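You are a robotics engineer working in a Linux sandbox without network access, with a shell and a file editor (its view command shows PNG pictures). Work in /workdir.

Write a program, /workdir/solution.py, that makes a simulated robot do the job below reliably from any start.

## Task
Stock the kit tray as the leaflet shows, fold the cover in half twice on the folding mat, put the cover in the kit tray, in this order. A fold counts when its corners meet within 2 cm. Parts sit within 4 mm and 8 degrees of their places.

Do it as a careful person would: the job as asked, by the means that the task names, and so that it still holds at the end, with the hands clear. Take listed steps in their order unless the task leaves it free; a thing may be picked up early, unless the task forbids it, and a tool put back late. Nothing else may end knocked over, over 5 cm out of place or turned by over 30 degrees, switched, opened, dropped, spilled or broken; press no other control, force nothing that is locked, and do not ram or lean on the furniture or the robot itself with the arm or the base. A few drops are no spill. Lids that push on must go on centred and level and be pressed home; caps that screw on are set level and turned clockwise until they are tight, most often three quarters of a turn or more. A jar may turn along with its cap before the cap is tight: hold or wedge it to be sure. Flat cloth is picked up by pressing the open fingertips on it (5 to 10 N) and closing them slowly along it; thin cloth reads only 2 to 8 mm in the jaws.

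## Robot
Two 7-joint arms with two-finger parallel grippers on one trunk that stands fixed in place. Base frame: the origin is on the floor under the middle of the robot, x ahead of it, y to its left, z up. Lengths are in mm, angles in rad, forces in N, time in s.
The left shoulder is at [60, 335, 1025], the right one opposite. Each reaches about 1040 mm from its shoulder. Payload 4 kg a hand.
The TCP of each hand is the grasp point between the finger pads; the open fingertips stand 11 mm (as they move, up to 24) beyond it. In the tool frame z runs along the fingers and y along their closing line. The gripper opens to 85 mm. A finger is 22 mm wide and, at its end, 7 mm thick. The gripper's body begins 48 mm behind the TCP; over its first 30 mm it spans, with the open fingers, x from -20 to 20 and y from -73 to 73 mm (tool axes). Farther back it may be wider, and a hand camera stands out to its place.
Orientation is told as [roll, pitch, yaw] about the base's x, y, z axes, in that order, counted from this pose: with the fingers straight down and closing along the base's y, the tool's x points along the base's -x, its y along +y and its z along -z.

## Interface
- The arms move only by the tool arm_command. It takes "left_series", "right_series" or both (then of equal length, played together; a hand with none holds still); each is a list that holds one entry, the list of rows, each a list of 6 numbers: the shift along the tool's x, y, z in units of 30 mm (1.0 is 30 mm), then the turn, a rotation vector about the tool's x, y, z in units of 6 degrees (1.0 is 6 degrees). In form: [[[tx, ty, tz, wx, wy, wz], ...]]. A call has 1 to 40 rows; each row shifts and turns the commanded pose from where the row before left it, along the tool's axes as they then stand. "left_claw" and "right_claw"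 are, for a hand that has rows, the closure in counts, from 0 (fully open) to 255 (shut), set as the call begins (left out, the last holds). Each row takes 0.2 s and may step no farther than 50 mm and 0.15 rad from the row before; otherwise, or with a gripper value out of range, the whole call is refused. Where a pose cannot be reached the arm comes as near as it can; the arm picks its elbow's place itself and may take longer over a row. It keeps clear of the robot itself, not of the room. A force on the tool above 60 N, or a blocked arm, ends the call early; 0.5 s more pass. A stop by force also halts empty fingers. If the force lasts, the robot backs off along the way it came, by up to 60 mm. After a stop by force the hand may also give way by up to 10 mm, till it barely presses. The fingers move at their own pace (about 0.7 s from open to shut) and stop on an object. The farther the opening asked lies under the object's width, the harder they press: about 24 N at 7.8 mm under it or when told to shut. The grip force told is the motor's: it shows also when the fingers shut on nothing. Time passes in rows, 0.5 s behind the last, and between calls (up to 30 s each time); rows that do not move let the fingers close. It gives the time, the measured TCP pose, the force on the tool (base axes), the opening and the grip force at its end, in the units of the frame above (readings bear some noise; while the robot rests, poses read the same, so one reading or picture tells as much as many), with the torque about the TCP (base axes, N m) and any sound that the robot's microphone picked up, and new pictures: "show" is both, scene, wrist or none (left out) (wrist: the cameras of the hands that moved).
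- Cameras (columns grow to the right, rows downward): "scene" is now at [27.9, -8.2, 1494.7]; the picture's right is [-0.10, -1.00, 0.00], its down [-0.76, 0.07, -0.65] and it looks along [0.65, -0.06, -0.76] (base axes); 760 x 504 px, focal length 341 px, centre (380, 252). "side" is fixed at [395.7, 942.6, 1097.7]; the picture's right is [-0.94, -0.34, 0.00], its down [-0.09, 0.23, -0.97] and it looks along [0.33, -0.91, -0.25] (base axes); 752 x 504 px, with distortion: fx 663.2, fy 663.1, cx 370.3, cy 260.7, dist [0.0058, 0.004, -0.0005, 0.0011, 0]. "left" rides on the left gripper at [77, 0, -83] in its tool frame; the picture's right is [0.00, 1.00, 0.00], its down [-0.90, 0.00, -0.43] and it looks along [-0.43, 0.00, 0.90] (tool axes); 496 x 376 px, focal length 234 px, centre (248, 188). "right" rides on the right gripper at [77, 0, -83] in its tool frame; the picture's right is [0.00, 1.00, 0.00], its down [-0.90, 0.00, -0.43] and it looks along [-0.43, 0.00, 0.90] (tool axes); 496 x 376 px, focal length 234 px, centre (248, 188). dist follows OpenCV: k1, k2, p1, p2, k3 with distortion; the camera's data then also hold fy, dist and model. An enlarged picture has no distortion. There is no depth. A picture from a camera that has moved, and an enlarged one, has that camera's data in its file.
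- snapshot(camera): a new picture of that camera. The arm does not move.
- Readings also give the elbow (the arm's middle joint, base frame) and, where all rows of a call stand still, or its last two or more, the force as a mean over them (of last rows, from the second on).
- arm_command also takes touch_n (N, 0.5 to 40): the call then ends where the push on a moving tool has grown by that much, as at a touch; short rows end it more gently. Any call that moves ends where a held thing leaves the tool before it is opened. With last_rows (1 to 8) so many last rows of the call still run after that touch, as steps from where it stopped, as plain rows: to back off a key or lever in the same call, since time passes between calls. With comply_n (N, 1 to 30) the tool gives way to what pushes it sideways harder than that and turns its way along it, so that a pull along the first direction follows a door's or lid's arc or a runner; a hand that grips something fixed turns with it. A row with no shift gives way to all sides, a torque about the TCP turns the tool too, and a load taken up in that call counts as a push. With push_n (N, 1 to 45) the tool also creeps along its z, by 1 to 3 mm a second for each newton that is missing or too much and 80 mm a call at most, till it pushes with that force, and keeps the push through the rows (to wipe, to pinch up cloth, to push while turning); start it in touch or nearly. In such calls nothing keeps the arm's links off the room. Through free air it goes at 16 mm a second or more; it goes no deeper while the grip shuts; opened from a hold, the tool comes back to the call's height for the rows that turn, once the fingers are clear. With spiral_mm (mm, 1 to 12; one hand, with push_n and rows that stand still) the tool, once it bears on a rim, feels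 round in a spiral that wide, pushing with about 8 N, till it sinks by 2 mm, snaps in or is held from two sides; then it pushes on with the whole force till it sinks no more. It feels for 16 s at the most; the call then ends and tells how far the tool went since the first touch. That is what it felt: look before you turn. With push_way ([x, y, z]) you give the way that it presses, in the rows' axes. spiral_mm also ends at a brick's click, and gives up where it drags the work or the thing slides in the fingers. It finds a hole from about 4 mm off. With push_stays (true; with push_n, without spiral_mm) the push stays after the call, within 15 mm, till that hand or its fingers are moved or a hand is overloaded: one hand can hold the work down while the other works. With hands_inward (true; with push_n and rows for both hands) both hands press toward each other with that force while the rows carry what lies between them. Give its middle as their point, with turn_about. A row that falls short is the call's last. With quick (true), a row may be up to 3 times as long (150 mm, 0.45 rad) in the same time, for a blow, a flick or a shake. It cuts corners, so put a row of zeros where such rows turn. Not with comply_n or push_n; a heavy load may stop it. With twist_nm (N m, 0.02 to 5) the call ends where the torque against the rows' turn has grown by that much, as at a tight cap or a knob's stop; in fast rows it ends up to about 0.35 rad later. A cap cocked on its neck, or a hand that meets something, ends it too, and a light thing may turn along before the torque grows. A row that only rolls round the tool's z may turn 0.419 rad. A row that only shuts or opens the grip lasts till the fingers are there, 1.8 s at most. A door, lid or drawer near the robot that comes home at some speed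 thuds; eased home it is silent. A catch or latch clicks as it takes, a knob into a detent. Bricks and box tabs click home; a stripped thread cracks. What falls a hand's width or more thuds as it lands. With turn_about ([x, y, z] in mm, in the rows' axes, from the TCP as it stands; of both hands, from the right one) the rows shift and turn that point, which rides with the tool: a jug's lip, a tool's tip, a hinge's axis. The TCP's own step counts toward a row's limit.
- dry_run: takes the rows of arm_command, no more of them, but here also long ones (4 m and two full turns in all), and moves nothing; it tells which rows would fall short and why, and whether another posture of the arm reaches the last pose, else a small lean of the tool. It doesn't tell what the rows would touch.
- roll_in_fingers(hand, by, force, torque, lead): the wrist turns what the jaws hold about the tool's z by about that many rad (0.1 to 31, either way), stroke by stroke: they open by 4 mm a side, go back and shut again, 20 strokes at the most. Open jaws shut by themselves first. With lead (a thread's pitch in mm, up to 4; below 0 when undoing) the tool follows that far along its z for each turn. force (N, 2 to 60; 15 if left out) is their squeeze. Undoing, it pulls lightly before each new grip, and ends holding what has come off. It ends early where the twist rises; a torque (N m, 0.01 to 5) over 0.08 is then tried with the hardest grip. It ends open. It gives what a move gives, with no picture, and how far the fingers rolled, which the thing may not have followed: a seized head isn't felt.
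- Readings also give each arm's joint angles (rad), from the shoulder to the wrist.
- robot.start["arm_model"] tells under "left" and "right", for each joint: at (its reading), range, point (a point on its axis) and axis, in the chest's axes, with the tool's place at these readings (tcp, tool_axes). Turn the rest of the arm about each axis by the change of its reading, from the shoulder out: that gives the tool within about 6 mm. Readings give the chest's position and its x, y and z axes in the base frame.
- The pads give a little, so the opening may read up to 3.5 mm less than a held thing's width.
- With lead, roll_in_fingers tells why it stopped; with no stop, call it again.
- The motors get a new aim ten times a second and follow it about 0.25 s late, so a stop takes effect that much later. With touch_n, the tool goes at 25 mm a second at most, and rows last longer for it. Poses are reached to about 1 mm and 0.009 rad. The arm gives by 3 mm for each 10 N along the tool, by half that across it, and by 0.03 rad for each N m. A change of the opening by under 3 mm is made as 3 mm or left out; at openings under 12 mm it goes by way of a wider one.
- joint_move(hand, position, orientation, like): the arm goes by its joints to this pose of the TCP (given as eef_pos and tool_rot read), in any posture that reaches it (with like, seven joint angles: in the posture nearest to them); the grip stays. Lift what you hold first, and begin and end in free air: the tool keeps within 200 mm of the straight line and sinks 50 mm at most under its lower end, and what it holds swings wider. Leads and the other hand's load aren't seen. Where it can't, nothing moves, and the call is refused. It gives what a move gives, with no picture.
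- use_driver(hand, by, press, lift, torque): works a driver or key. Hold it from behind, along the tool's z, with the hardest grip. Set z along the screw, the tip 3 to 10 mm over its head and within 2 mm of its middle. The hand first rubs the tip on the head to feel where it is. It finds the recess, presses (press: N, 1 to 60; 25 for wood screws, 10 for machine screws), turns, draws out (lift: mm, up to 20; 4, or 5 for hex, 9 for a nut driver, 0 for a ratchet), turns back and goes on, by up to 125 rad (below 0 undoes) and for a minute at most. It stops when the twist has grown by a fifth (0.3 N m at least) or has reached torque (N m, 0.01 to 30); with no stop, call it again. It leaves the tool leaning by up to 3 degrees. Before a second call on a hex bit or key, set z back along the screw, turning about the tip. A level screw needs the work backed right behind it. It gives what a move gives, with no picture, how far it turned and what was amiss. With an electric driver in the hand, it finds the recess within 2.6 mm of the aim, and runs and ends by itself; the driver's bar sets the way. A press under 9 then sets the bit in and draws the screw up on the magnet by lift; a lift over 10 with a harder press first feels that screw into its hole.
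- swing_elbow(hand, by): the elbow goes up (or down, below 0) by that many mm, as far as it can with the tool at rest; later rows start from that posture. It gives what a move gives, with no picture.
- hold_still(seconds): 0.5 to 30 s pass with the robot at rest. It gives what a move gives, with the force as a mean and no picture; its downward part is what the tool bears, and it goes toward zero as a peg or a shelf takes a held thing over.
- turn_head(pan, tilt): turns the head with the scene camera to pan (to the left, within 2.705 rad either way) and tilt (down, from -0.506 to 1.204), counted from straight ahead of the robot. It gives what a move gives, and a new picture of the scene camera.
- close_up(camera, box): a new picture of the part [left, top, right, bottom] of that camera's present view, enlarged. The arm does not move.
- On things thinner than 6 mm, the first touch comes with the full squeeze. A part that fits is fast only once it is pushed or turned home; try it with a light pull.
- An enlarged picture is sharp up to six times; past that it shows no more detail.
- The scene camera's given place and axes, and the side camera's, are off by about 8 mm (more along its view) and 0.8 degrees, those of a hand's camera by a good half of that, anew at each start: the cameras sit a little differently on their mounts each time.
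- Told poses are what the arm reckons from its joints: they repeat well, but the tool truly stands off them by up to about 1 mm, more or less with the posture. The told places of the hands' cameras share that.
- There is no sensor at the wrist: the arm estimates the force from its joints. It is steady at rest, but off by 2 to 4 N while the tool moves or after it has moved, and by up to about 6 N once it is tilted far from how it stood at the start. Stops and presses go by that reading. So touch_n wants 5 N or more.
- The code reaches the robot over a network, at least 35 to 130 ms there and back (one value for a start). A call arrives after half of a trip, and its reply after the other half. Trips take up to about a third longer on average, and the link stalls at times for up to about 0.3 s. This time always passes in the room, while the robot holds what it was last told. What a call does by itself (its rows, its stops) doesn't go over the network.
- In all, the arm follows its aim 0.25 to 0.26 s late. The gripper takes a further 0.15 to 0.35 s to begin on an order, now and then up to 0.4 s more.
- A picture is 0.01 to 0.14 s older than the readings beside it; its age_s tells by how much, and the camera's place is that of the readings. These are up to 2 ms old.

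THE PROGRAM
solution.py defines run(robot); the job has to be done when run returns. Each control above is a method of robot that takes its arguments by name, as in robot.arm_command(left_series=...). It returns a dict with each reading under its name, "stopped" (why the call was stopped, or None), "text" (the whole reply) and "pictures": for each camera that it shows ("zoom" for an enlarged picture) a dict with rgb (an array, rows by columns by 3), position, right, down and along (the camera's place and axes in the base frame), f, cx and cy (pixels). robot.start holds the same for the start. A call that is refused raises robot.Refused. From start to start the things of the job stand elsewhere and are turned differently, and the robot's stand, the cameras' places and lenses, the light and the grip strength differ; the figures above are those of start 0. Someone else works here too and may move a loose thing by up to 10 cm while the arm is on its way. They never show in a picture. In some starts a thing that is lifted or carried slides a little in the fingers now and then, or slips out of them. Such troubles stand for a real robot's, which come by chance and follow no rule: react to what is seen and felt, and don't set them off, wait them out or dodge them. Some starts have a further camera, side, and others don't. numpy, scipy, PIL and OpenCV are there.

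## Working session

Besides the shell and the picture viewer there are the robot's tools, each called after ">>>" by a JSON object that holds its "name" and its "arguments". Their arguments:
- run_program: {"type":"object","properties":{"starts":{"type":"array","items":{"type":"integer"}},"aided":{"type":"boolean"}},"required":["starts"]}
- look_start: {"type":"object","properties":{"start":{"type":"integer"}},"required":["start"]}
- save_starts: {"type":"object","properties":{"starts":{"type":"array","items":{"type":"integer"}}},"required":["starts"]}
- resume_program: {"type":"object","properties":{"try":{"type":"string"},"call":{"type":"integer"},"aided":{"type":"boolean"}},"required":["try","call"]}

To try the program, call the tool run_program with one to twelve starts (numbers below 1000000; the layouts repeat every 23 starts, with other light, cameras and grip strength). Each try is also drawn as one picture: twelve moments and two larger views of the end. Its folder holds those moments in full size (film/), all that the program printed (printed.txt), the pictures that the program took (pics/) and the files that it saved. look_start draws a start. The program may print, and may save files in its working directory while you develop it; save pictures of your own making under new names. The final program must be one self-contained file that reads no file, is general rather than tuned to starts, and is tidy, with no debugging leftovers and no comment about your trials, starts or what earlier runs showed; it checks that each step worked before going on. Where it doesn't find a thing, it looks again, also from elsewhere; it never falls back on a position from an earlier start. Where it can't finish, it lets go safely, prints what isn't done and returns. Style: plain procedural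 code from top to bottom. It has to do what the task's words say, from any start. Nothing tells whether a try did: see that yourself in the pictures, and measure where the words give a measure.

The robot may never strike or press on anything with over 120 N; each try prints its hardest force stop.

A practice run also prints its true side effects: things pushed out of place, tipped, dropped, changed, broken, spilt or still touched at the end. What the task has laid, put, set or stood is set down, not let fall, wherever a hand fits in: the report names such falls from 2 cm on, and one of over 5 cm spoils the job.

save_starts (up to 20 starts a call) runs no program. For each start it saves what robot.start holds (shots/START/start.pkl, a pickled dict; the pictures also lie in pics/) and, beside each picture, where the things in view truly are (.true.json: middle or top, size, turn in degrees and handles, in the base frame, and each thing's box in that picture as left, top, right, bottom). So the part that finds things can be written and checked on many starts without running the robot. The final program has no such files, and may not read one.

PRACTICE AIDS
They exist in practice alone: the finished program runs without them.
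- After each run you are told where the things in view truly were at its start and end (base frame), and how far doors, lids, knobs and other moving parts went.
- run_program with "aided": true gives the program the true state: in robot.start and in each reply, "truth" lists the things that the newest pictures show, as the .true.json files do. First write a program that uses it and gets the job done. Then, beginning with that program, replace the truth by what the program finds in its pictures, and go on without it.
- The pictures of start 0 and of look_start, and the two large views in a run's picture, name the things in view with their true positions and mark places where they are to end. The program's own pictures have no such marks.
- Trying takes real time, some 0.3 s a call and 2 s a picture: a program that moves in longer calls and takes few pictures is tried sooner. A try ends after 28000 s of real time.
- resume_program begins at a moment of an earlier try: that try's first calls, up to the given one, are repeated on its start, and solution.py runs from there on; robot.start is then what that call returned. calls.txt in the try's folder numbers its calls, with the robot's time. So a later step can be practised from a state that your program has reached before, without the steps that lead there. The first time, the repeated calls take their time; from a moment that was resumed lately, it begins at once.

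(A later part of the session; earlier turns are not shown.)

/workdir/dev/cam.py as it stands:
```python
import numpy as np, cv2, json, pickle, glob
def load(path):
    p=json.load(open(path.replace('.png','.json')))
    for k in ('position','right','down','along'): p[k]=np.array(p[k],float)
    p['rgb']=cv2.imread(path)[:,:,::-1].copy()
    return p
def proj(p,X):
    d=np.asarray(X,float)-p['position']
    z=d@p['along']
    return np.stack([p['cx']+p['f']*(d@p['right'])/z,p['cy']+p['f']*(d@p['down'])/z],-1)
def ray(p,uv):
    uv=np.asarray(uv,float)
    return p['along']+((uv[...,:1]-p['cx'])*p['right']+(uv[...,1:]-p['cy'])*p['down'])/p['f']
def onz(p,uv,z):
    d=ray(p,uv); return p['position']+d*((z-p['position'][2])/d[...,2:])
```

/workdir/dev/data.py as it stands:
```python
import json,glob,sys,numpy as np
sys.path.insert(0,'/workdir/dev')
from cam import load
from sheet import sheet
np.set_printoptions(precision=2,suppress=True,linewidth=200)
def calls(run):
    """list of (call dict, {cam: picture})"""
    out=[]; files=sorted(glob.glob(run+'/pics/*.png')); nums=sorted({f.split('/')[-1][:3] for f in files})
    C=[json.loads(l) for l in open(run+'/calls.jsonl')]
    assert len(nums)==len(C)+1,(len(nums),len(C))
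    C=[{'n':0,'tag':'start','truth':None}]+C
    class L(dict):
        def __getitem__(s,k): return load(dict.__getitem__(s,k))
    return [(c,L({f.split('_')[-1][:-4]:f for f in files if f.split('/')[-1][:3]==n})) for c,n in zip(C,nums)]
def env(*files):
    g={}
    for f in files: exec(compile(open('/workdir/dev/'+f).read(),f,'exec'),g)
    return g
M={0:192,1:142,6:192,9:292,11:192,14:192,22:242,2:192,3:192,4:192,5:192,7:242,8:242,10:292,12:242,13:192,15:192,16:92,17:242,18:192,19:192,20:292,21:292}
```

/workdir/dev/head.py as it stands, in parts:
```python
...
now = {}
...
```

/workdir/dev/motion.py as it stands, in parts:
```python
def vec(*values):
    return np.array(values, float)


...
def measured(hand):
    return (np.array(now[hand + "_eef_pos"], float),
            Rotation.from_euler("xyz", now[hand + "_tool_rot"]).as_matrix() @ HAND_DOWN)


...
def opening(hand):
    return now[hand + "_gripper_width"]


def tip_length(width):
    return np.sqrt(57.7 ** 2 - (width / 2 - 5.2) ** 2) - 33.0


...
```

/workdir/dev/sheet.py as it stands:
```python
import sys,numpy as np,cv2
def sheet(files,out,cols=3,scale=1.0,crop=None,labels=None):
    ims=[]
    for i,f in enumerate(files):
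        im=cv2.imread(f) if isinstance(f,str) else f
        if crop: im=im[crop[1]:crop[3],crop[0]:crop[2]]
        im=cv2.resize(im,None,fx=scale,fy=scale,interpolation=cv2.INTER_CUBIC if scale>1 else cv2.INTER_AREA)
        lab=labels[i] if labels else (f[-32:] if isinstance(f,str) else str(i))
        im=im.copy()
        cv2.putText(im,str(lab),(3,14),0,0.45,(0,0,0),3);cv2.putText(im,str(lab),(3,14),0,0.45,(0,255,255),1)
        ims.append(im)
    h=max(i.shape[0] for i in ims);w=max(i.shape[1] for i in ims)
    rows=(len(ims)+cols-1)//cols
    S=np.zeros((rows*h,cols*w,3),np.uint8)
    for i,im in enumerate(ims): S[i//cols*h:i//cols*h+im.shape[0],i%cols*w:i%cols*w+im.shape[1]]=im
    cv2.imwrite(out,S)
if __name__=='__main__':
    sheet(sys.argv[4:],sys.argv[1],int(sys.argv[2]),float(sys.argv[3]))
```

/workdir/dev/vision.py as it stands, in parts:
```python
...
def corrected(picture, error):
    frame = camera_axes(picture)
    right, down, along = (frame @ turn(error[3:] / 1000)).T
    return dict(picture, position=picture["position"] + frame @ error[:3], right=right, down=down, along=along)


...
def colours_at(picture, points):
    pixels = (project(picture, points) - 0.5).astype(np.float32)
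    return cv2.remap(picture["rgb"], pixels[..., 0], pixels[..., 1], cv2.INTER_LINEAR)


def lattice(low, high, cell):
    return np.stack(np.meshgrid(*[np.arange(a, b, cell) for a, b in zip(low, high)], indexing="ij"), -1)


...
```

```bash
cd /workdir; cat > dev/lg.sh <<'E'
#!/bin/bash
grep -v '   cover' /workdir/runs/$1/log.txt | sed -E 's/ arm_c//; s/right_claw/c/; s/, /,/g; s/-?0\.0,/0,/g; s/ e-?[0-9]+//; s/  +/ /g' | cut -c1-${W:-190}
E
chmod +x dev/lg.sh; dev/lg.sh 008_start13 | sed -n 7,200p | grep -v close
```

```text
== spool 108.0 0.0 0
plan spool [ 630. -588. 0.] -1.5707963267948966 0 37.0 55.0
#17 33.8 19 c=90 |r [630.4,-588.2,869.9] r[0,0,-1.57] F[-1.5,-1.2,-0.9] w55.2
spot [ 630.34 -586.55 0. ]
#19 35.2 3 c=90 |r [630.1,-585.6,837.4] r[0,0,-1.57] F[-1.4,-2.8,-0.1] w55.2
spot [ 630.12 -588.63 0. ]
#21 37.5 4 touch_n=8 |r [629.9,-588.9,799.6] r[0,0,-1.57] F[-1.3,-2.5,0.6] w55.2
#22 39.5 4 c=255 |r [629.8,-588.9,799.7] r[0,0,-1.57] F[-0.9,-2.1,0.2] w37.2
 inhand [ 0.84 -0.86 26.7 ] [629.0,-588.0,773.0] tilt 0
hold [ 0.29 0. -7.33] level [ 3.65 1.53 -7.32] ranged [ 3.65 1.53 -7.32] 5.634
#24 40.8 3 |r [630.1,-589.1,876.4] r[0,0,-1.57] F[-1.1,-2.9,-2.1] w37.2
 inhand [ 1. 0.3 -49.3] [630,-588.0,849.0] tilt 0
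#25 43.5 10 |r [660.7,-303.5,899.3] r[0,0.1,-1.56] F[-3.4,-1.9,-0.9] w37.2
 inhand [-0.08 -0.6 26.42] [660,-301.0,873.0] tilt 5
tray [ 779.49 -347.31 0. ] [ 780.78 -346.55 -0. ]
#27 45.2 5 |r [660.7,-242.9,855.3] r[0,0,-1.58] F[-1.9,-2.3,-0.6] w37.2
 inhand [-0.05 -0.78 27.3 ] [660,-243.0,828.0] tilt 0
hold [ 3.65 1.53 -7.32] level [ 3.09 2.34 -7.32] ranged [ 9.83 2.46 -14.16] 6.192
#29 46.4 2 |r [661.8,-241.8,853.1] r[0,0,-1.57] F[-1.2,-1.4,-1.6] w37.2
 inhand [ 1.96 0.2 29.3 ] [661.0,-241.0,826.0] tilt 0
seat [ 661.29 -242.15 803.71 -1.57 -0. -0. ]
#30 49.5 11 touch_n=7 |r [661.0,-241.8,803.9] r[0,0,-1.57] F[-2.8,-1.0,0.3] w37.2
 ! stopped in row 11 (right hand): the force on the tool changed by as much as was asked; the commanded pose now lies on the row's line,as far along as the tool got
seated [-0.29 0.35 0.19 0. -0. -0. ]
#31 51.1 3 c=120 |r [661.0,-242.0,803.8] r[0,0,-1.57] F[-3.0,-1.7,-0.1] w45.2
 inhand [ 0.8 -0.86 26.9 ] [660,-241.0,777.0] tilt 0
#32 52.3 3 |r [661.1,-242.3,891.7] r[0,0,-1.57] F[-1.5,-1.3,0.8] w45.2
== coil 36.0 0.0 0
plan coil [ 552. -500. 0.] -1.5707963267948966 0 50.0 68.0
#33 55.4 11 c=51 |r [551.5,-500.5,840.2] r[0,0,-1.57] F[-1.3,-2.8,-0.4] w68.0
spot [ 553.53 -499.13 0. ]
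#35 57.0 4 c=51 |r [553.8,-498.7,792.0] r[0,0,-1.57] F[-0.3,-1.2,-0.6] w68.0
spot [ 553.36 -499.52 0. ]
#37 58.5 3 touch_n=8 |r [553.2,-499.2,771.5] r[0,0,-1.57] F[-1.9,0.5,-1.0] w68.0
#38 60.4 4 c=255 |r [553.1,-499.5,771.7] r[0,0,-1.57] F[-1.3,-0.4,0.9] w50.0
 inhand [-0.54 -0.06 19.7 ] [553.0,-500,752.0] tilt 0
hold [-0.03 0. 6.66] level [0.8 1.61 6.66] ranged [0.8 1.61 6.66] 6.085
#40 61.8 3 |r [552.4,-499.2,876.3] r[0,0,-1.57] F[-0.9,-2.5,-1.1] w50.0
#41 64.0 8 |r [663.5,-302.6,900.2] r[0,0.1,-1.57] F[-1.2,0.9,-1.0] w50.0
 inhand [-0.35 -0.45 19.26] [663.0,-301.0,881.0] tilt 6
tray [ 780.78 -346.55 -0. ] [ 780.75 -346.88 -0. ]
#43 65.9 5 |r [660.6,-312.9,827.2] r[0,0,-1.57] F[-3.0,-0.8,-1.6] w50.0
 inhand [-1.04 -0.58 19.2 ] [660,-314.0,808.0] tilt 1
hold [0.8 1.61 6.66] level [1.02 1.51 6.66] ranged [1.55 1.53 6.04] 6.128
#45 67.1 2 |r [661.5,-311.8,825.0] r[0,0,-1.57] F[-3.3,-2.5,-1.3] w50.0
 inhand [-0.03 0.42 22.2 ] [661.0,-313.0,805.0] tilt 1
seat [ 661.14 -311.67 775.7 -1.57 -0. -0. ]
#46 70.2 11 touch_n=7 |r [661.2,-310.9,775.9] r[0,0,-1.57] F[-2.4,-4.0,-0.3] w50.0
 ! stopped in row 11 (right hand): the force on the tool changed by as much as was asked; the commanded pose now lies on the row's line,as far along as the tool got
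 inhand [ 0.01 -0.43 69. ] [661.0,-312.0,756.0] tilt 1
seated [0.06 0.77 0.2 0. 0. 0.01]
#47 71.8 3 c=81 |r [662.0,-310.7,775.1] r[0,0,-1.57] F[-0.7,-2.6,-1.8] w56.0
 inhand [-1.19 -1.28 18.89] [660,-312.0,757.0] tilt 2
#48 73.2 4 |r [660.5,-311.4,892.5] r[0,0,-1.57] F[-1.3,-0.4,-1.7] w58.8
== reel -36.0 0.0 0
plan reel [ 614. -156. 0.] -1.5707963267948966 0 50.0 68.0
#49 75.5 7 c=51 |r [614.8,-155.0,840.4] r[0,0,-1.57] F[-2.1,-1.9,-0.7] w67.6
spot [ 614.63 -154.11 0. ]
#51 77.1 4 c=51 |r [615.1,-154.2,792.9] r[0,0,-1.57] F[-1.6,-1.5,-0.3] w67.6
spot [ 614.63 -153.64 0. ]
#53 78.7 3 touch_n=8 |r [614.9,-153.6,771.6] r[0,0,-1.57] F[-1.0,-4.5,0.0] w67.6
#54 80.5 4 c=255 |r [614.8,-153.6,771.9] r[0,0,-1.57] F[-0.4,-4.0,0.0] w50.0
 inhand [-2.34 -0.8 18.91] [614.0,-156.0,753.0] tilt 0
hold [-0.03 -0. 5.87] level [-0.19 1.92 5.87] ranged [-0.19 1.92 5.87] 6.252
#56 81.9 3 |r [613.7,-154.5,875.4] r[0,0,-1.57] F[-1.8,-2.7,-1.5] w50.0
#57 83.9 7 |r [663.0,-303.8,900.9] r[0,0.1,-1.57] F[-1.0,-1.1,-1.6] w50.0
 inhand [-2.25 -0.04 19.77] [663.0,-304.0,881.0] tilt 6
tray [ 780.75 -346.88 -0. ] [ 774.84 -346.97 -0. ]
#59 85.9 6 |r [654.6,-382.3,827.0] r[0,0,-1.57] F[0.2,-0.7,-0.7] w50.0
 inhand [-1.64 -0.63 19. ] [654.0,-384.0,808.0] tilt 0
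hold [-0.19 1.92 5.87] level [0.3 1.88 5.86] ranged [0.68 1.89 5.43] 6.283
#61 87.0 2 |r [654.8,-383.2,826.1] r[0,0,-1.57] F[-1.3,-2.0,-0.9] w50.0
 inhand [-2.64 -0.63 20.01] [654.0,-385.0,807.0] tilt 1
seat [ 654.89 -382.69 775.9 -1.57 -0. -0. ]
#62 90.4 12 touch_n=7 |r [654.9,-382.7,775.8] r[0,0,-1.57] F[-2.2,-1.6,-0.8] w50.0
 ! stopped in row 12 (right hand): the force on the tool changed by as much as was asked; the commanded pose now lies on the row's line,as far along as the tool got
 inhand [-2.15 -0.8 69.09] [654.0,-385.0,757.0] tilt 0
seated [ 0.01 -0.01 -0.1 -0. -0. -0. ]
#63 92.2 3 c=81 |r [656.1,-382.5,775.1] r[0,0,-1.57] F[1.1,-1.7,-3.0] w55.6
 inhand [-2.24 -0.9 18.81] [654.0,-385.0,757.0] tilt 1
#64 93.7 4 |r [655.1,-383.2,891.9] r[0,0,-1.57] F[-1.4,-1.5,-2.4] w58.8
== coil 36.0 24.0 0
plan coil [690. -88. 0.] -1.5707963267948966 0 50.0 68.0
#65 96.6 11 c=51 |r [688.9,-87.4,841.1] r[0,0,-1.56] F[0.5,-1.6,-1.9] w67.6
spot [690.77 -85.33 0. ]
#67 98.1 4 c=51 |r [691.0,-86.1,791.8] r[0,0,-1.57] F[-1.8,1.1,-0.1] w67.6
spot [691.02 -85.47 0. ]
#69 99.7 3 touch_n=8 |r [690.6,-85.3,771.1] r[0,0,-1.56] F[-1.4,-1.8,0.5] w67.6
#70 101.7 4 c=255 |r [690.6,-85.0,771.6] r[0,0,-1.56] F[-2.2,-0.1,3.5] w51.7
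 inhand [-2.09 -0.61 19.59] [690,-87.0,752.0] tilt 0
hold [-0.51 0. 6.56] level [-0.24 1.53 6.56] ranged [-0.24 1.53 6.56] 6.000
#72 103.1 3 |r [689.7,-85.0,875.2] r[0,0,-1.56] F[-2.9,-0.8,-3.6] w51.7
#73 105.5 9 |r [656.8,-304.0,901.9] r[0,0.1,-1.57] F[-1.4,-3.7,-1.1] w51.7
 inhand [-1.91 -0.76 19.81] [656.0,-304.0,882.0] tilt 5
tray [ 774.84 -346.97 -0. ] [ 769.27 -346.85 -0.01]
#75 107.3 5 |r [650,-309.2,827.5] r[0,0,-1.57] F[-1.1,-1.6,0.1] w51.7
 inhand [-1.88 -0.99 19.49] [649.0,-311.0,808.0] tilt 0
hold [-0.24 1.53 6.56] level [0.07 1.77 6.57] ranged [1.76 1.81 4.61] 6.133
#77 108.5 2 |r [650.3,-310.3,824.8] r[0,0,-1.58] F[-1.8,-2.1,-1.0] w51.7
 inhand [-2.89 0.01 22.49] [650,-312.0,805.0] tilt 0
seat [ 649.93 -309.98 799.6 -1.58 -0. -0. ]
#78 110.7 7 touch_n=7 |r [649.3,-310.5,800.2] r[0,0,-1.58] F[-2.9,-1.5,0.3] w51.7
 ! stopped in row 7 (right hand): the force on the tool changed by as much as was asked; the commanded pose now lies on the row's line,as far along as the tool got
 inhand [-2.71 -1.36 43.8 ] [649.0,-313.0,781.0] tilt 0
 inhand [-0.73 -3.43 68.79] [647.0,-311.0,756.0] tilt 0
seated [-0.63 -0.52 0.6 -0. 0. -0. ]
#79 112.3 3 c=81 |r [649.4,-310.5,800.2] r[0,0,-1.57] F[-2.3,-3.3,-0.4] w58.4
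 inhand [-1.5 -0.32 19.2 ] [649.0,-312.0,781.0] tilt 0
 inhand [-0.52 -2.38 44.2 ] [647.0,-311.0,756.0] tilt 0
#80 113.6 3 |r [649.8,-310.2,891.4] r[0,0,-1.57] F[-1.5,-2.5,-1.8] w58.4
== reel -36.0 25.0 0
plan reel [ 532. -314. 0.] -1.5707963267948966 0 50.0 68.0
#81 115.5 6 c=51 |r [531.7,-314.0,841.2] r[0,0,-1.57] F[-0.3,-1.0,-0.7] w68.5
spot [ 533.55 -312.62 0. ]
#83 117.1 4 c=51 |r [533.7,-312.8,793.2] r[0,0,-1.58] F[1.1,-1.8,-0.7] w68.5
spot [ 533.44 -311.44 0. ]
#85 118.8 3 touch_n=8 |r [532.9,-311.2,769.9] r[0,0,-1.58] F[-0.7,-1.4,0.9] w68.5
#86 120.6 4 c=255 |r [533.4,-310.7,770.6] r[0,0,-1.57] F[-1.3,-0.9,-1.1] w51.2
 inhand [-2.26 -0.37 17.61] [533.0,-313.0,753.0] tilt 0
hold [-0.73 0. 4.57] level [0.32 2.09 4.56] ranged [0.32 2.09 4.56] 6.218
#88 122.0 3 |r [532.7,-311.6,876.7] r[0,0,-1.57] F[-1.2,-2.9,-1.7] w51.2
#89 123.9 6 |r [651.6,-303.0,900.9] r[0,0.1,-1.57] F[-0.4,-2.0,-0.5] w51.2
 inhand [-1.81 -0.67 17.81] [651.0,-303.0,883.0] tilt 6
tray [ 769.27 -346.85 -0.01] [ 769.08 -346.93 -0.01]
#91 125.9 6 |r [648.9,-382.5,825.3] r[0,0,-1.58] F[-4.7,-1.8,-1.4] w51.2
 inhand [-1.51 -0.61 69.3 ] [648.0,-384.0,756.0] tilt 0
 inhand [-2.51 -0.81 18.3 ] [648.0,-385.0,807.0] tilt 0
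hold [0.32 2.09 4.56] level [0.08 1.85 4.56] ranged [0.57 1.86 4. ] 6.258
#93 127.0 2 |r [648.9,-382.3,824.2] r[0,0,-1.58] F[-3.7,-1.4,0.2] w51.2
 inhand [-1.51 -0.61 69.3 ] [648.0,-384.0,756.0] tilt 0
 inhand [-1.51 -0.81 19.3 ] [648.0,-384.0,806.0] tilt 0
seat [ 648.8 -382.63 799.6 -1.58 -0. -0. ]
#94 128.8 6 touch_n=7 |r [648.9,-383.0,799.6] r[0,0,-1.58] F[-2.6,-1.7,5.5] w51.2
 inhand [-1.71 -0.61 68.2 ] [648.0,-384.0,756.0] tilt 0
 inhand [-2.71 -0.71 42.2 ] [648.0,-385.0,782.0] tilt 0
seated [ 0.1 -0.37 0. -0. 0. -0. ]
#95 130.7 3 c=81 |r [648.7,-383.1,799.7] r[0,0,-1.58] F[-0.9,-2.8,-0.9] w58.4
 inhand [-1.01 -0.98 43.6 ] [648.0,-384.0,756.0] tilt 0
 inhand [-2.01 -0.92 18.6 ] [648.0,-385.0,781.0] tilt 0
#96 131.9 3 |r [647.7,-383.2,887.3] r[0.01,0,-1.58] F[-1.4,-1.9,-0.9] w58.4
== box -108.0 0.0 0
#97 132.9 2 |r [648.4,-383.4,890.4] r[0,0,-1.58] F[-2.3,-2.6,0.2] w58.4
#98 136.8 16 |r [528.7,-196.4,1022.1] r[0,0.3,3.14] F[-1.0,-0.3,1.1] w58.4
#100 138.7 6 |r [528.9,-345.8,1020.5] r[0,0.3,3.13] F[-1.1,-1.2,-0.2] w58.4
#102 140.7 6 |r [529.2,-496.2,1020.8] r[0,0.3,3.14] F[-0.6,-1.7,0.5] w58.4
== box -108.0 0.0 1
#104 142.4 2 |r [529.2,-495.9,1020.8] r[0,0.3,3.14] F[-0.7,-1.8,0.2] w58.4
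#105 145.0 10 |r [529.5,-195.9,980.2] r[0,0.3,3.14] F[-1.6,-2.7,1.0] w58.4
#107 147.0 6 |r [529.3,-346.0,981.1] r[0,0.3,3.14] F[-1.5,-2.3,-0.3] w58.4
#109 148.9 6 |r [528.6,-495.2,980.6] r[0,0.3,3.14] F[-1.3,-0.9,-0.8] w58.4
== box -108.0 0.0 2
plan box [ 528.15 -603.62 0.01] -1.5568528575194522 0 30.0 48.0
#111 154.4 21 c=111 |r [528.0,-603.4,858.3] r[0,0,-1.56] F[-0.2,-3.0,-0.7] w48.4
spot [ 528.81 -603. 3.17]
#113 155.8 3 c=111 |r [528.7,-603.3,817.9] r[0,0,-1.55] F[-1.1,-2.3,-1.6] w48.4
spot [ 529.04 -602.98 3.17]
#115 157.8 3 touch_n=8 |r [529.5,-602.7,788.6] r[0,-0.01,-1.54] F[-1.0,-0.2,0.3] w48.4
#116 159.9 4 c=255 |r [529.2,-602.6,789.0] r[0,0,-1.54] F[-1.1,0.1,-0.2] w30.0
 inhand [-1.26 -0.24 27.01] [529.0,-604.0,762.0] tilt 0
hold box [-0.36 -0. 2.97] [-0.72 1.85 3.65 -0.04] 0.25325902355500235
#118 161.4 3 |r [529.4,-603.2,876.3] r[0,0,-1.54] F[-1.8,-0.7,-2.8] w30.0
 inhand [ -1.7 -0.24 -60.99] [529.0,-604.0,850.0] tilt 0
#119 165.6 18 |r [618.1,-385.3,901.0] r[0,0.1,-3.14] F[-1.9,-1.7,-1.7] w30.0
 inhand [-1.65 -0.35 25.96] [619.0,-385.0,875.0] tilt 6
tray [ 769.08 -346.93 -0.01] [ 767.5 -348.37 -0.01]
#121 167.6 6 |r [649.6,-455.8,825.2] r[0,0,3.13] F[-1.1,-2.5,-2.3] w30.0
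 inhand [-1.55 0.29 26.2 ] [648.0,-456.0,799.0] tilt 0
hold box [-1.08 0. 6.62] [-1.09 0.41 -0.57 -0.02] 0.3537874577180995
#123 168.8 2 |r [650.8,-455.7,823.9] r[0,0,3.13] F[-1.3,-2.3,-2.3] w30.0
 inhand [-0.55 -0.71 27.2 ] [649.0,-455.0,798.0] tilt 0
seat [ 651.13 -455.78 796.08 -3.15 -0. 0. ]
#124 170.8 7 touch_n=7 |r [652.1,-456.2,793.0] r[0,0,3.13] F[-1.1,-2.5,4.0] w30.0
 inhand [-0.68 0.48 56.9 ] [650,-456.0,767.0] tilt 0
seated [ 0.97 -0.42 -3.08 -0. 0. -0. ]
#125 173.2 3 c=141 |r [652.1,-456.2,793.2] r[0,0,3.13] F[-1.1,-2.5,1.4] w38.4
 inhand [-2.18 -0.29 26.99] [650,-456.0,766.0] tilt 0
#126 174.5 3 |r [651.8,-456.4,888.4] r[0,0,3.13] F[-1.4,-2.8,-0.7] w38.4
== end
#127 177.3 10 |r [526.7,-198.8,1022.3] r[0,0.3,-3.14] F[-1.3,-0.2,-1.4] w38.4
#129 179.2 6 |r [527.4,-346.0,1020.4] r[0,0.3,3.13] F[-2.5,-1.2,0.4] w38.4
#131 181.2 6 |r [527.4,-498.0,1021.3] r[0,0.3,3.14] F[-1.8,-0.7,-0.9] w38.4
```

```bash
cd /workdir; dev/lg.sh 008_start6 | grep -E '^(==|plan|spot|tray|seated|hold none| !)' | cut -c1-110 | head -60; echo; dev/lg.sh 008_start21 | grep -E '^(==|plan|spot|tray|seated|hold none| !|#1[789]|#2[0-3])' | cut -c1-130 | head -30; grep -o "'mat'.*" runs/008_start21/log.txt | cut -c1-600
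```

```text
== spool 108.0 0.0 0
plan spool [ 570. -280. 0.] -1.5707963267948966 0 37.0 55.0
spot [ 572.31 -279.13 0. ]
spot [ 572.31 -278.57 0. ]
tray [ 776.98 -348.51 -0.01] [ 778.25 -347.31 -0. ]
 ! stopped in row 11 (right hand): the force on the tool changed by as much as was asked; the commanded pose n
seated [-1.04 0.73 -0.3 0. 0. 0. ]
== coil 36.0 0.0 0
plan coil [ 564. -394. 0.] -1.5707963267948966 0 50.0 68.0
spot [ 566.14 -391.69 0. ]
spot None
== coil 36.0 0.0 1
plan coil [ 528. -324. 0.] -1.5707963267948966 0 50.0 68.0
spot [ 529.17 -322.98 0. ]
spot [ 528.97 -322.45 0. ]
tray [ 778.25 -347.31 -0. ] [ 778.02 -347.17 -0. ]
 ! stopped in row 11 (right hand): the force on the tool changed by as much as was asked; the commanded pose n
seated [ 1.2 0.17 2.4 -0. 0. 0. ]
== reel -36.0 0.0 0
plan reel [ 564. -200. 0.] -1.5707963267948966 0 50.0 68.0
spot [ 564.72 -200.57 0. ]
spot [ 564.89 -200.17 0. ]
 ! stopped in row 3 (right hand): the force on the tool changed by as much as was asked; the commanded pose no
== reel -36.0 0.0 1
plan reel [ 564. -200. 0.] -1.5707963267948966 0 50.0 68.0
spot [ 564.52 -200.01 0. ]
spot [ 564.81 -199.92 0. ]
 ! stopped in row 3 (right hand): the force on the tool changed by as much as was asked; the commanded pose no
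== reel -36.0 0.0 2
plan reel [ 564. -200. 0.] -1.5707963267948966 0 50.0 68.0
spot [ 564.57 -200.37 0. ]
spot [ 564.68 -199.98 0. ]
 ! stopped in row 3 (right hand): the force on the tool changed by as much as was asked; the commanded pose no
== reel -36.0 0.0 3
plan reel [ 564. -200. 0.] -1.5707963267948966 0 50.0 68.0
spot [ 564.5 -200.54 0. ]
spot [ 564.92 -199.83 0. ]
 ! stopped in row 3 (right hand): the force on the tool changed by as much as was asked; the commanded pose no
== reel -36.0 0.0 4
plan reel [ 564. -200. 0.] -1.5707963267948966 0 50.0 68.0
spot [ 564.38 -200.3 0. ]
spot [ 564.84 -199.85 0. ]
 ! stopped in row 3 (right hand): the force on the tool changed by as much as was asked; the commanded pose no
== reel -36.0 0.0 5
plan reel [ 564. -200. 0.] -1.5707963267948966 0 50.0 68.0
spot [ 564.38 -200.27 0. ]
spot [ 564.61 -199.89 0. ]
 ! stopped in row 3 (right hand): the force on the tool changed by as much as was asked; the commanded pose no
== reel -36.0 0.0 6
plan reel [ 564. -200. 0.] -1.5707963267948966 0 50.0 68.0
spot [ 564.34 -200.27 0. ]
spot [ 564.47 -199.96 0. ]
 ! stopped in row 3 (right hand): the force on the tool changed by as much as was asked; the commanded pose no

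== spool 108.0 0.0 0
plan spool [ 608. -534. 0.] -1.5707963267948966 -0.1 37.0 55.0
#19 34.2 21 c=90 |r [609.3,-534.9,870.3] r[0,-0.1,-1.57] F[-1.3,-1.4,0.1] w55.1
spot [ 608.22 -533.36 0. ]
#21 35.5 swing hand=right by=300 |r [609.3,-534.9,870.5] r[0,-0.1,-1.57] F[-1.5,-1.0,-0.8] w55.1
 ! right hand out of reach,approached as far as the arm can: row 1
#22 36.6 3 c=90 |r [607.8,-533.0,836.4] r[0,-0.1,-1.57] F[-0.7,0,0.8] w55.1
spot None
 ! right hand out of reach,approached as far as the arm can: row 1
 ! right hand out of reach,approached as far as the arm can: row 1
 ! right hand out of reach,approached as far as the arm can: row 3 (row 3: joint 3,7 at its end (1 is at the shoulder); short by 2
== spool 108.0 0.0 1
 ! right hand out of reach,approached as far as the arm can: row 2 (row 2: the arm would meet the robot's body; short by 34.0 mm a
== spool 108.0 0.0 2
 ! right hand out of reach,approached as far as the arm can: row 3 (row 3: joint 3,7 at its end (1 is at the shoulder); short by 2
== spool 108.0 0.0 3
 ! right hand out of reach,approached as far as the arm can: row 2 (row 2: the arm would meet the robot's body; short by 33.0 mm a
== spool 108.0 0.0 4
 ! right hand out of reach,approached as far as the arm can: row 3 (row 3: joint 3,7 at its end (1 is at the shoulder); short by 2
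== spool 108.0 0.0 5
 ! right hand out of reach,approached as far as the arm can: row 2 (row 2: the arm would meet the robot's body; short by 33.0 mm a
== spool 108.0 0.0 6
 ! right hand out of reach,approached as far as the arm can: row 3 (row 3: joint 3,7 at its end (1 is at the shoulder); short by 2
'mat': array([718.39, 291.98,   0.  ]), 'tray': array([ 228.7 , -248.03,    0.  ]), 'table': np.float64(740.6810309595903), 'parts': [('coil', array([ 558., -306.,    0.])), ('reel', array([ 534., -220.,    0.])), ('reel', array([ 566., -142.,    0.])), ('coil', array([640., -22.,   0.])), ('spool', array([ 608., -534.,    0.])), ('box', array([ 602.87, -450.11,    3.13]))]}
```

View /workdir/runs/008_start0/film.png

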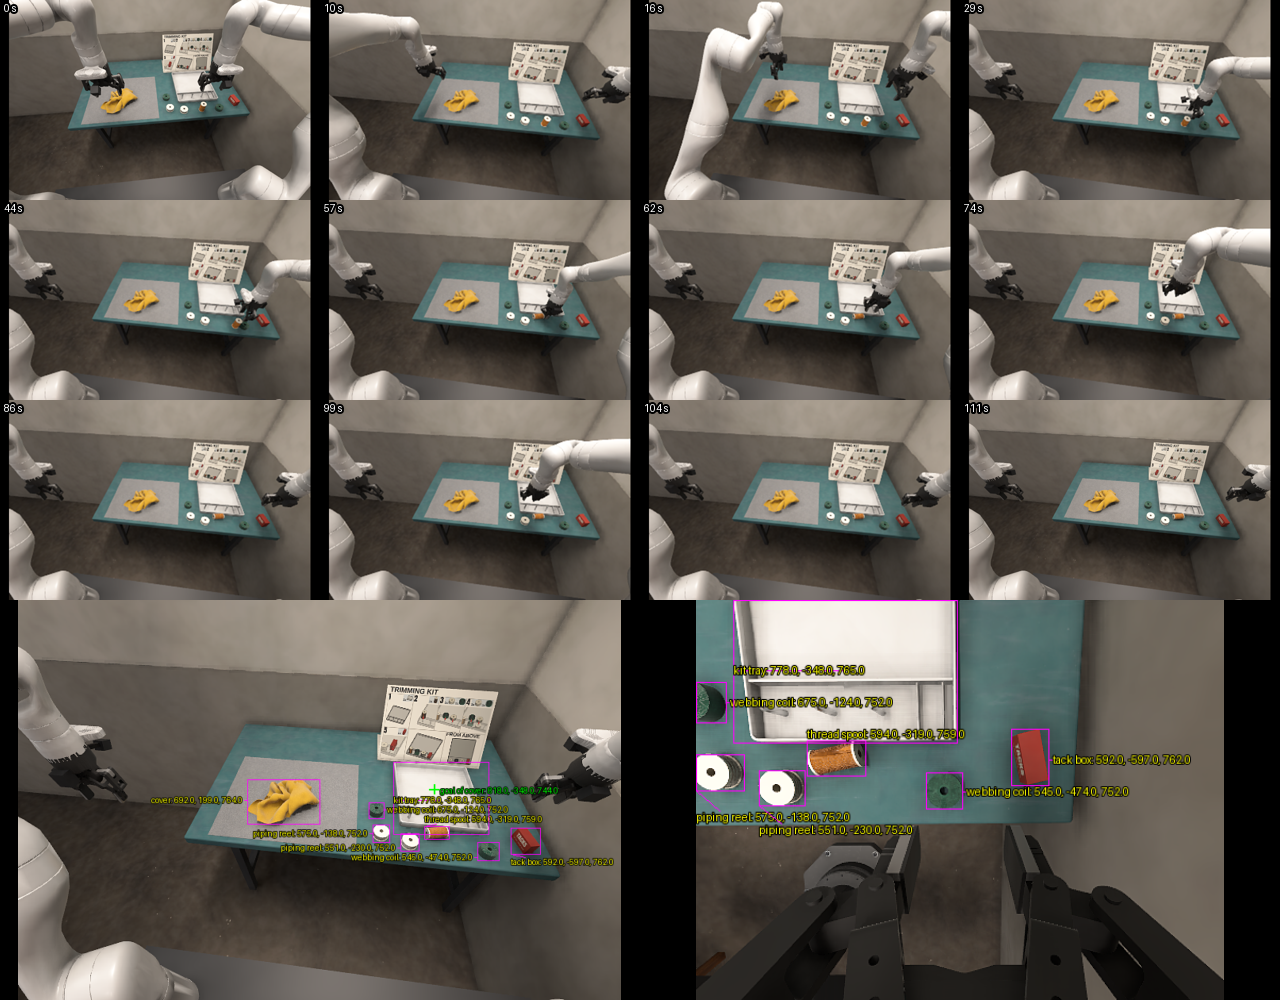

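```bash
cd /workdir; dev/lg.sh 008_start6 | grep -A9 -E '^== reel -36.0 0.0 0' | cut -c1-150; grep -o "'mat'.*" runs/008_start6/log.txt | cut -c1-200;  dev/lg.sh 008_start21 | sed -n 1,7p; python3 dev/sheet.py view/a.png 3 0.8 runs/008_start21/pics/000_{scene,right}.png $(ls runs/008_start21/pics/*_right.png | sed -n 2,4p) $(ls runs/008_start6/pics/*_right.png | tail -4 | head -1)
```

```text
== reel -36.0 0.0 0
plan reel [ 564. -200. 0.] -1.5707963267948966 0 50.0 68.0
#60 85.9 7 c=51 |r [564.5,-200.1,841.3] r[0,0,-1.57] F[0,0.1,0.3] w68.4
spot [ 564.72 -200.57 0. ]
#62 87.5 4 c=51 |r [564.4,-200.9,792.9] r[0,0,-1.57] F[1.1,1.1,1.3] w68.4
spot [ 564.89 -200.17 0. ]
#64 89.3 3 touch_n=8 |r [565.1,-200.2,778.0] r[0,0,-1.57] F[0.4,0.2,2.2] w68.4
 ! stopped in row 3 (right hand): the force on the tool changed by as much as was asked; the commanded pose now lies on the row's line,as far along as
#65 90.8 4 |r [565.7,-200.3,890.7] r[0,0,-1.58] F[1.1,0.1,-2.1] w68.4
#66 94.6 16 |r [538.6,-196.6,1020.6] r[0,0.3,3.14] F[1.8,-0.5,-0.7] w68.4
'mat': array([718.91, 191.29,  -0.  ]), 'tray': array([ 776.98, -348.51,   -0.01]), 'table': np.float64(740.904362431389), 'parts': [('coil', array([ 564., -394.,    0.])), ('spool', array([ 570., -28
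#4 11.5 14 left_claw=0 c=0 |l [697.9,448.0,958.0] r[0,0,1.6] F[0.7,-1.0,-0.5] w85.3 |r [625.7,-167.6,977.6] r[0,0,-1.57] F[-0.6,-0.8,0.4] w85.3 e-312
#7 15.5 16 left_claw=0 c=0 |l [638.4,418.8,967.9] r[-0.06,0.34,3.09] F[1.0,-0.3,-0.2] w85.3 |r [594.5,-428.4,958.7] r[0,0.3,-3.14] F[0.2,-0.4,-0.8] w85.3 e-390
#10 17.6 7 left_claw=0 c=0 |l [618.6,498.1,827.7] r[-0.07,0.19,3.09] F[2.0,-2.0,-0.5] w85.3 |r [644.7,-278.7,847.2] r[0,0.25,-3.14] F[-0.6,-0.4,0.3] w85.3 e-313
#13 21.4 15 left_claw=0 c=0 |l [698.4,297.8,958.4] r[0,0,-1.68] F[1.1,-1.9,-0.8] w85.3 |r [625.5,-327.3,968.3] r[0,0,1.68] F[-0.5,-0.4,0.6] w85.3 e-289
#16 25.3 16 left_claw=0 c=0 |l [431.2,601.2,936.7] r[0,0,-3.14] F[1.5,-1.3,-0.4] w85.3 |r [593.7,-127.6,958.5] r[0,0.3,3.14] F[0,-0.4,0.4] w85.3 e-246
ROOM {'wall': np.float64(-578.0),'stocked': [],'held': None,'error': {'left': array([ 2.84, 0.36,-6.44, 5.01, 2.83, 3.62]),'right': array([ 0.3 ,-1.95, 1.36,-0.52, 1.1 , 0.36]),'scene': arra
== spool 108.0 0.0 0
```

View /workdir/view/a.png

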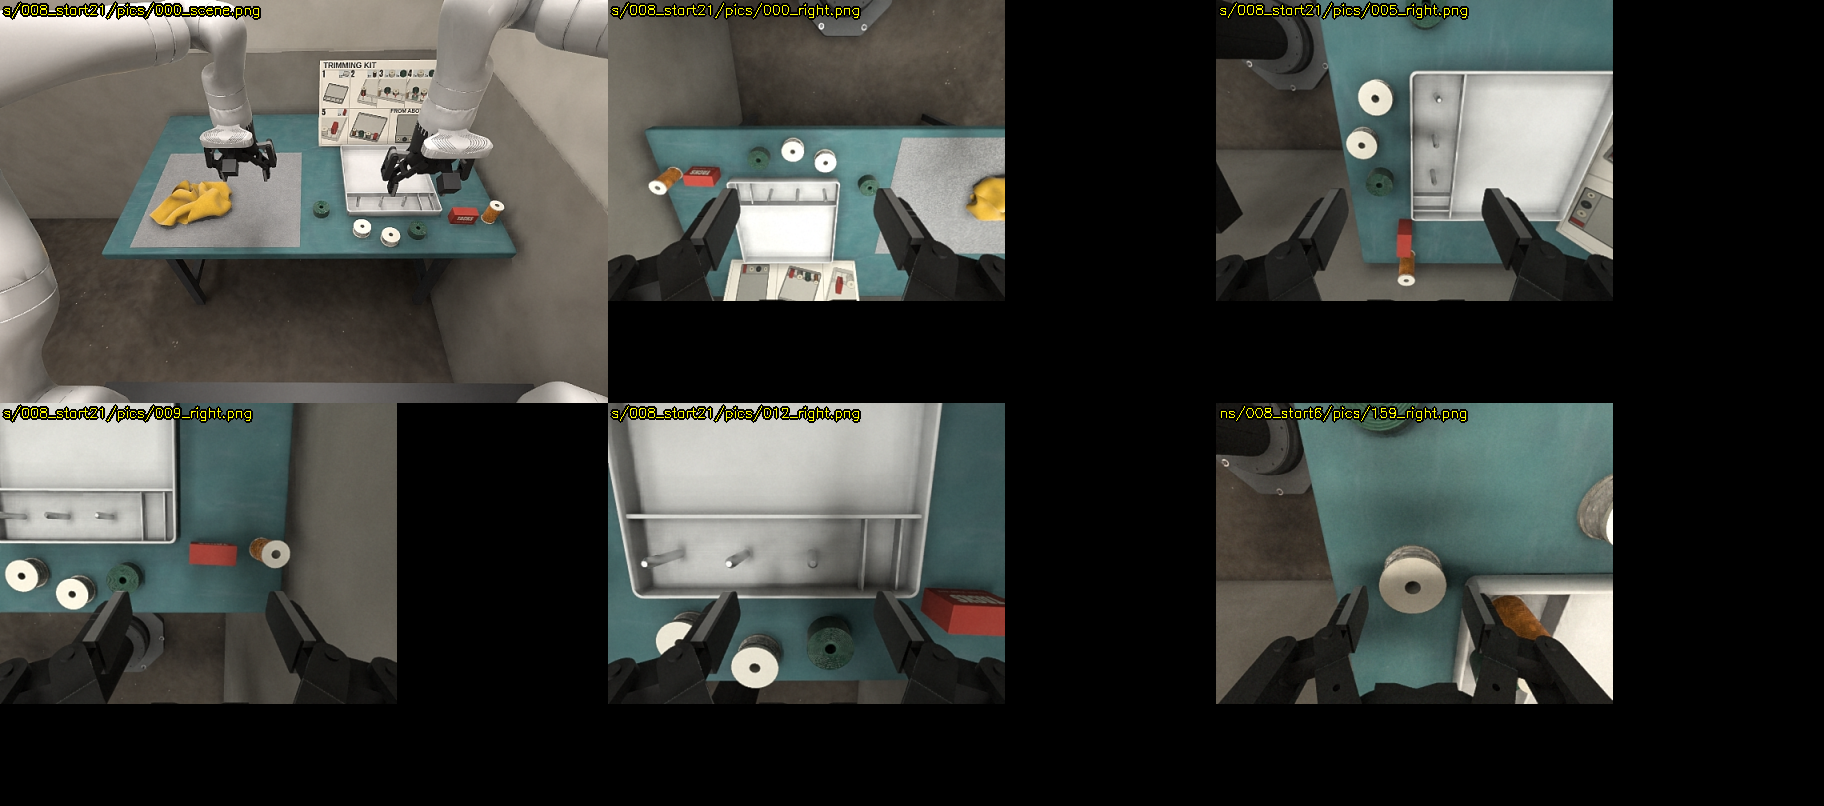

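```bash
cd /workdir; cat > dev/t_fing.py <<'E'
from data import *
import cv2
g=env('head.py','motion.py','vision.py'); globals().update({k:v for k,v in g.items() if not k.startswith('__')})
C=calls('runs/008_start13'); ims=[]
E=vec(0,0,0,0,0,0)
import re
L=open('runs/008_start13/log.txt').read()
E=np.array([float(v) for v in re.search(r"'right': array\(\[(.*?)\]",L).group(1).split(',')]); print(E)
for cc,P in C:
    if 'right' in P and cc['n'] in (42,120,128):
        now.update(cc['now']); p=corrected(P['right'],E); p['rgb']=np.float32(p['rgb']); pl,fr=measured('right')
        gr=lattice((-60,-80),(30,80),0.2); pts=np.stack([np.full(gr.shape[:2],11.),gr[...,1],gr[...,0]],-1)
        v=colours_at(p,pl+pts@fr.T); v=np.uint8(255*(np.clip(v,0,255)/255)**0.5)[...,::-1].copy()
        for y in range(-80,80,10): cv2.line(v,((y+80)*5,0),((y+80)*5,450),(0,255,0) if y else (0,0,255),1)
        for z in range(-60,30,10): cv2.line(v,(0,(z+60)*5),(800,(z+60)*5),(0,255,0) if z else (0,0,255),1)
        ims.append(v); print(opening('right'),tip_length(opening('right')))
sheet(ims,'view/a.png',2,1.0)
E
python3 dev/t_fing.py
```

```text
[ 3.5   0.23  0.42  1.23 -4.25  2.28]
50.0 21.196402094604032
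30.0 23.861674263074597
38.4 22.975798341783396
```

View /workdir/view/a.png

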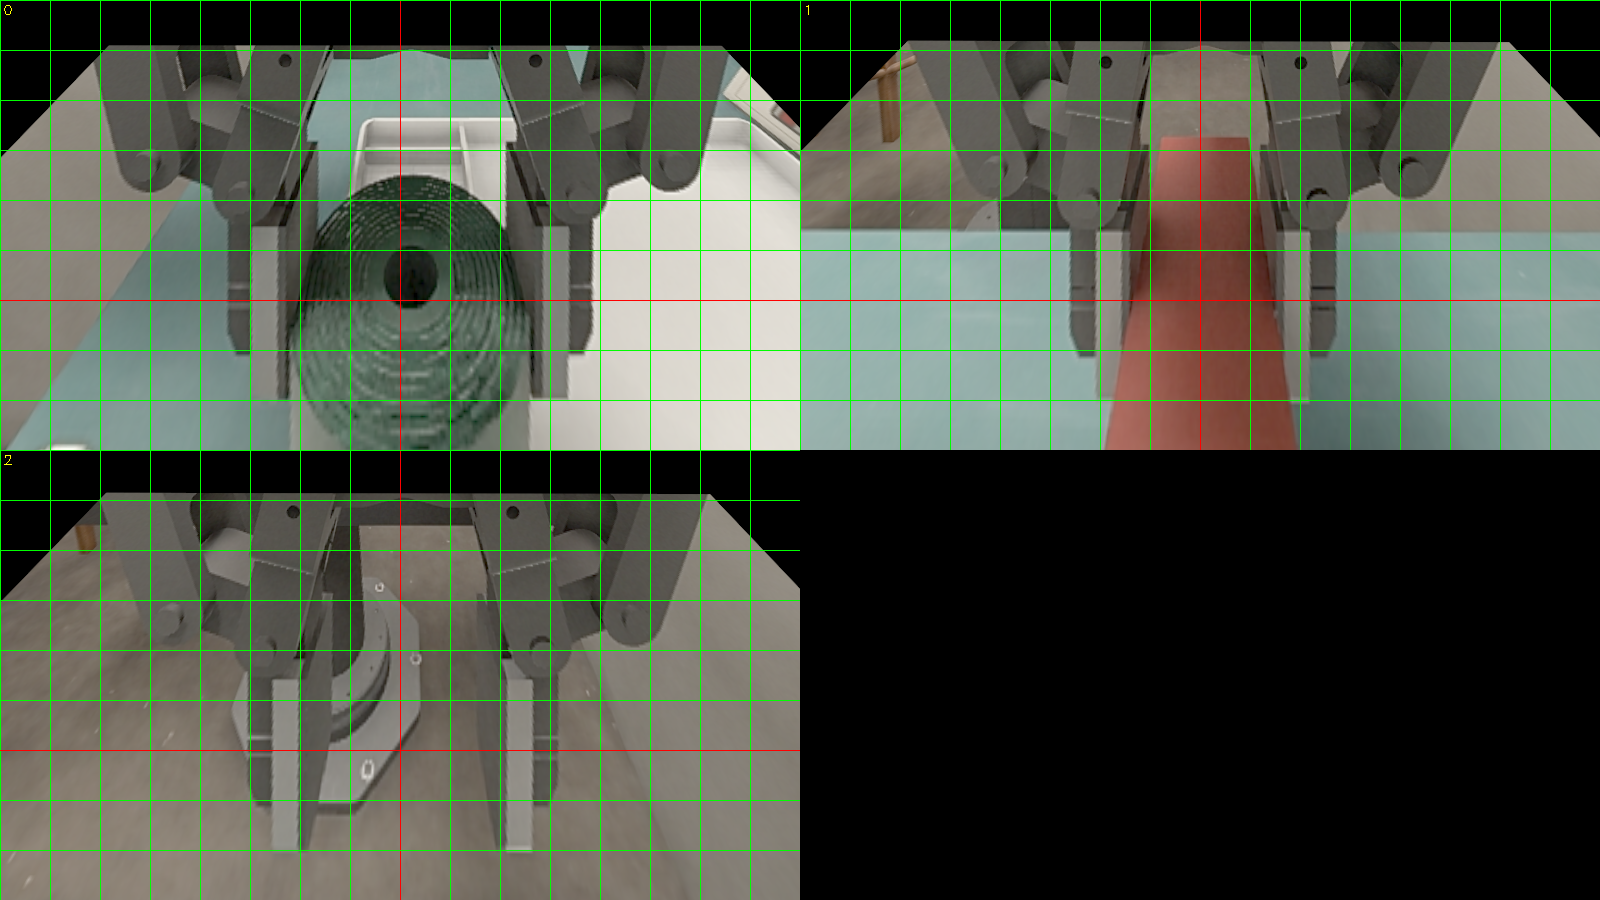

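```bash
cd /workdir; python3 dev/sheet.py view/a.png 5 0.66 $(ls runs/008_start13/pics/*_zoom.png | head -10) $(ls runs/008_start6/pics/*_zoom.png | head -4) $(ls runs/008_start0/pics/*_zoom.png | head -1)
```

```text
(no output)
```

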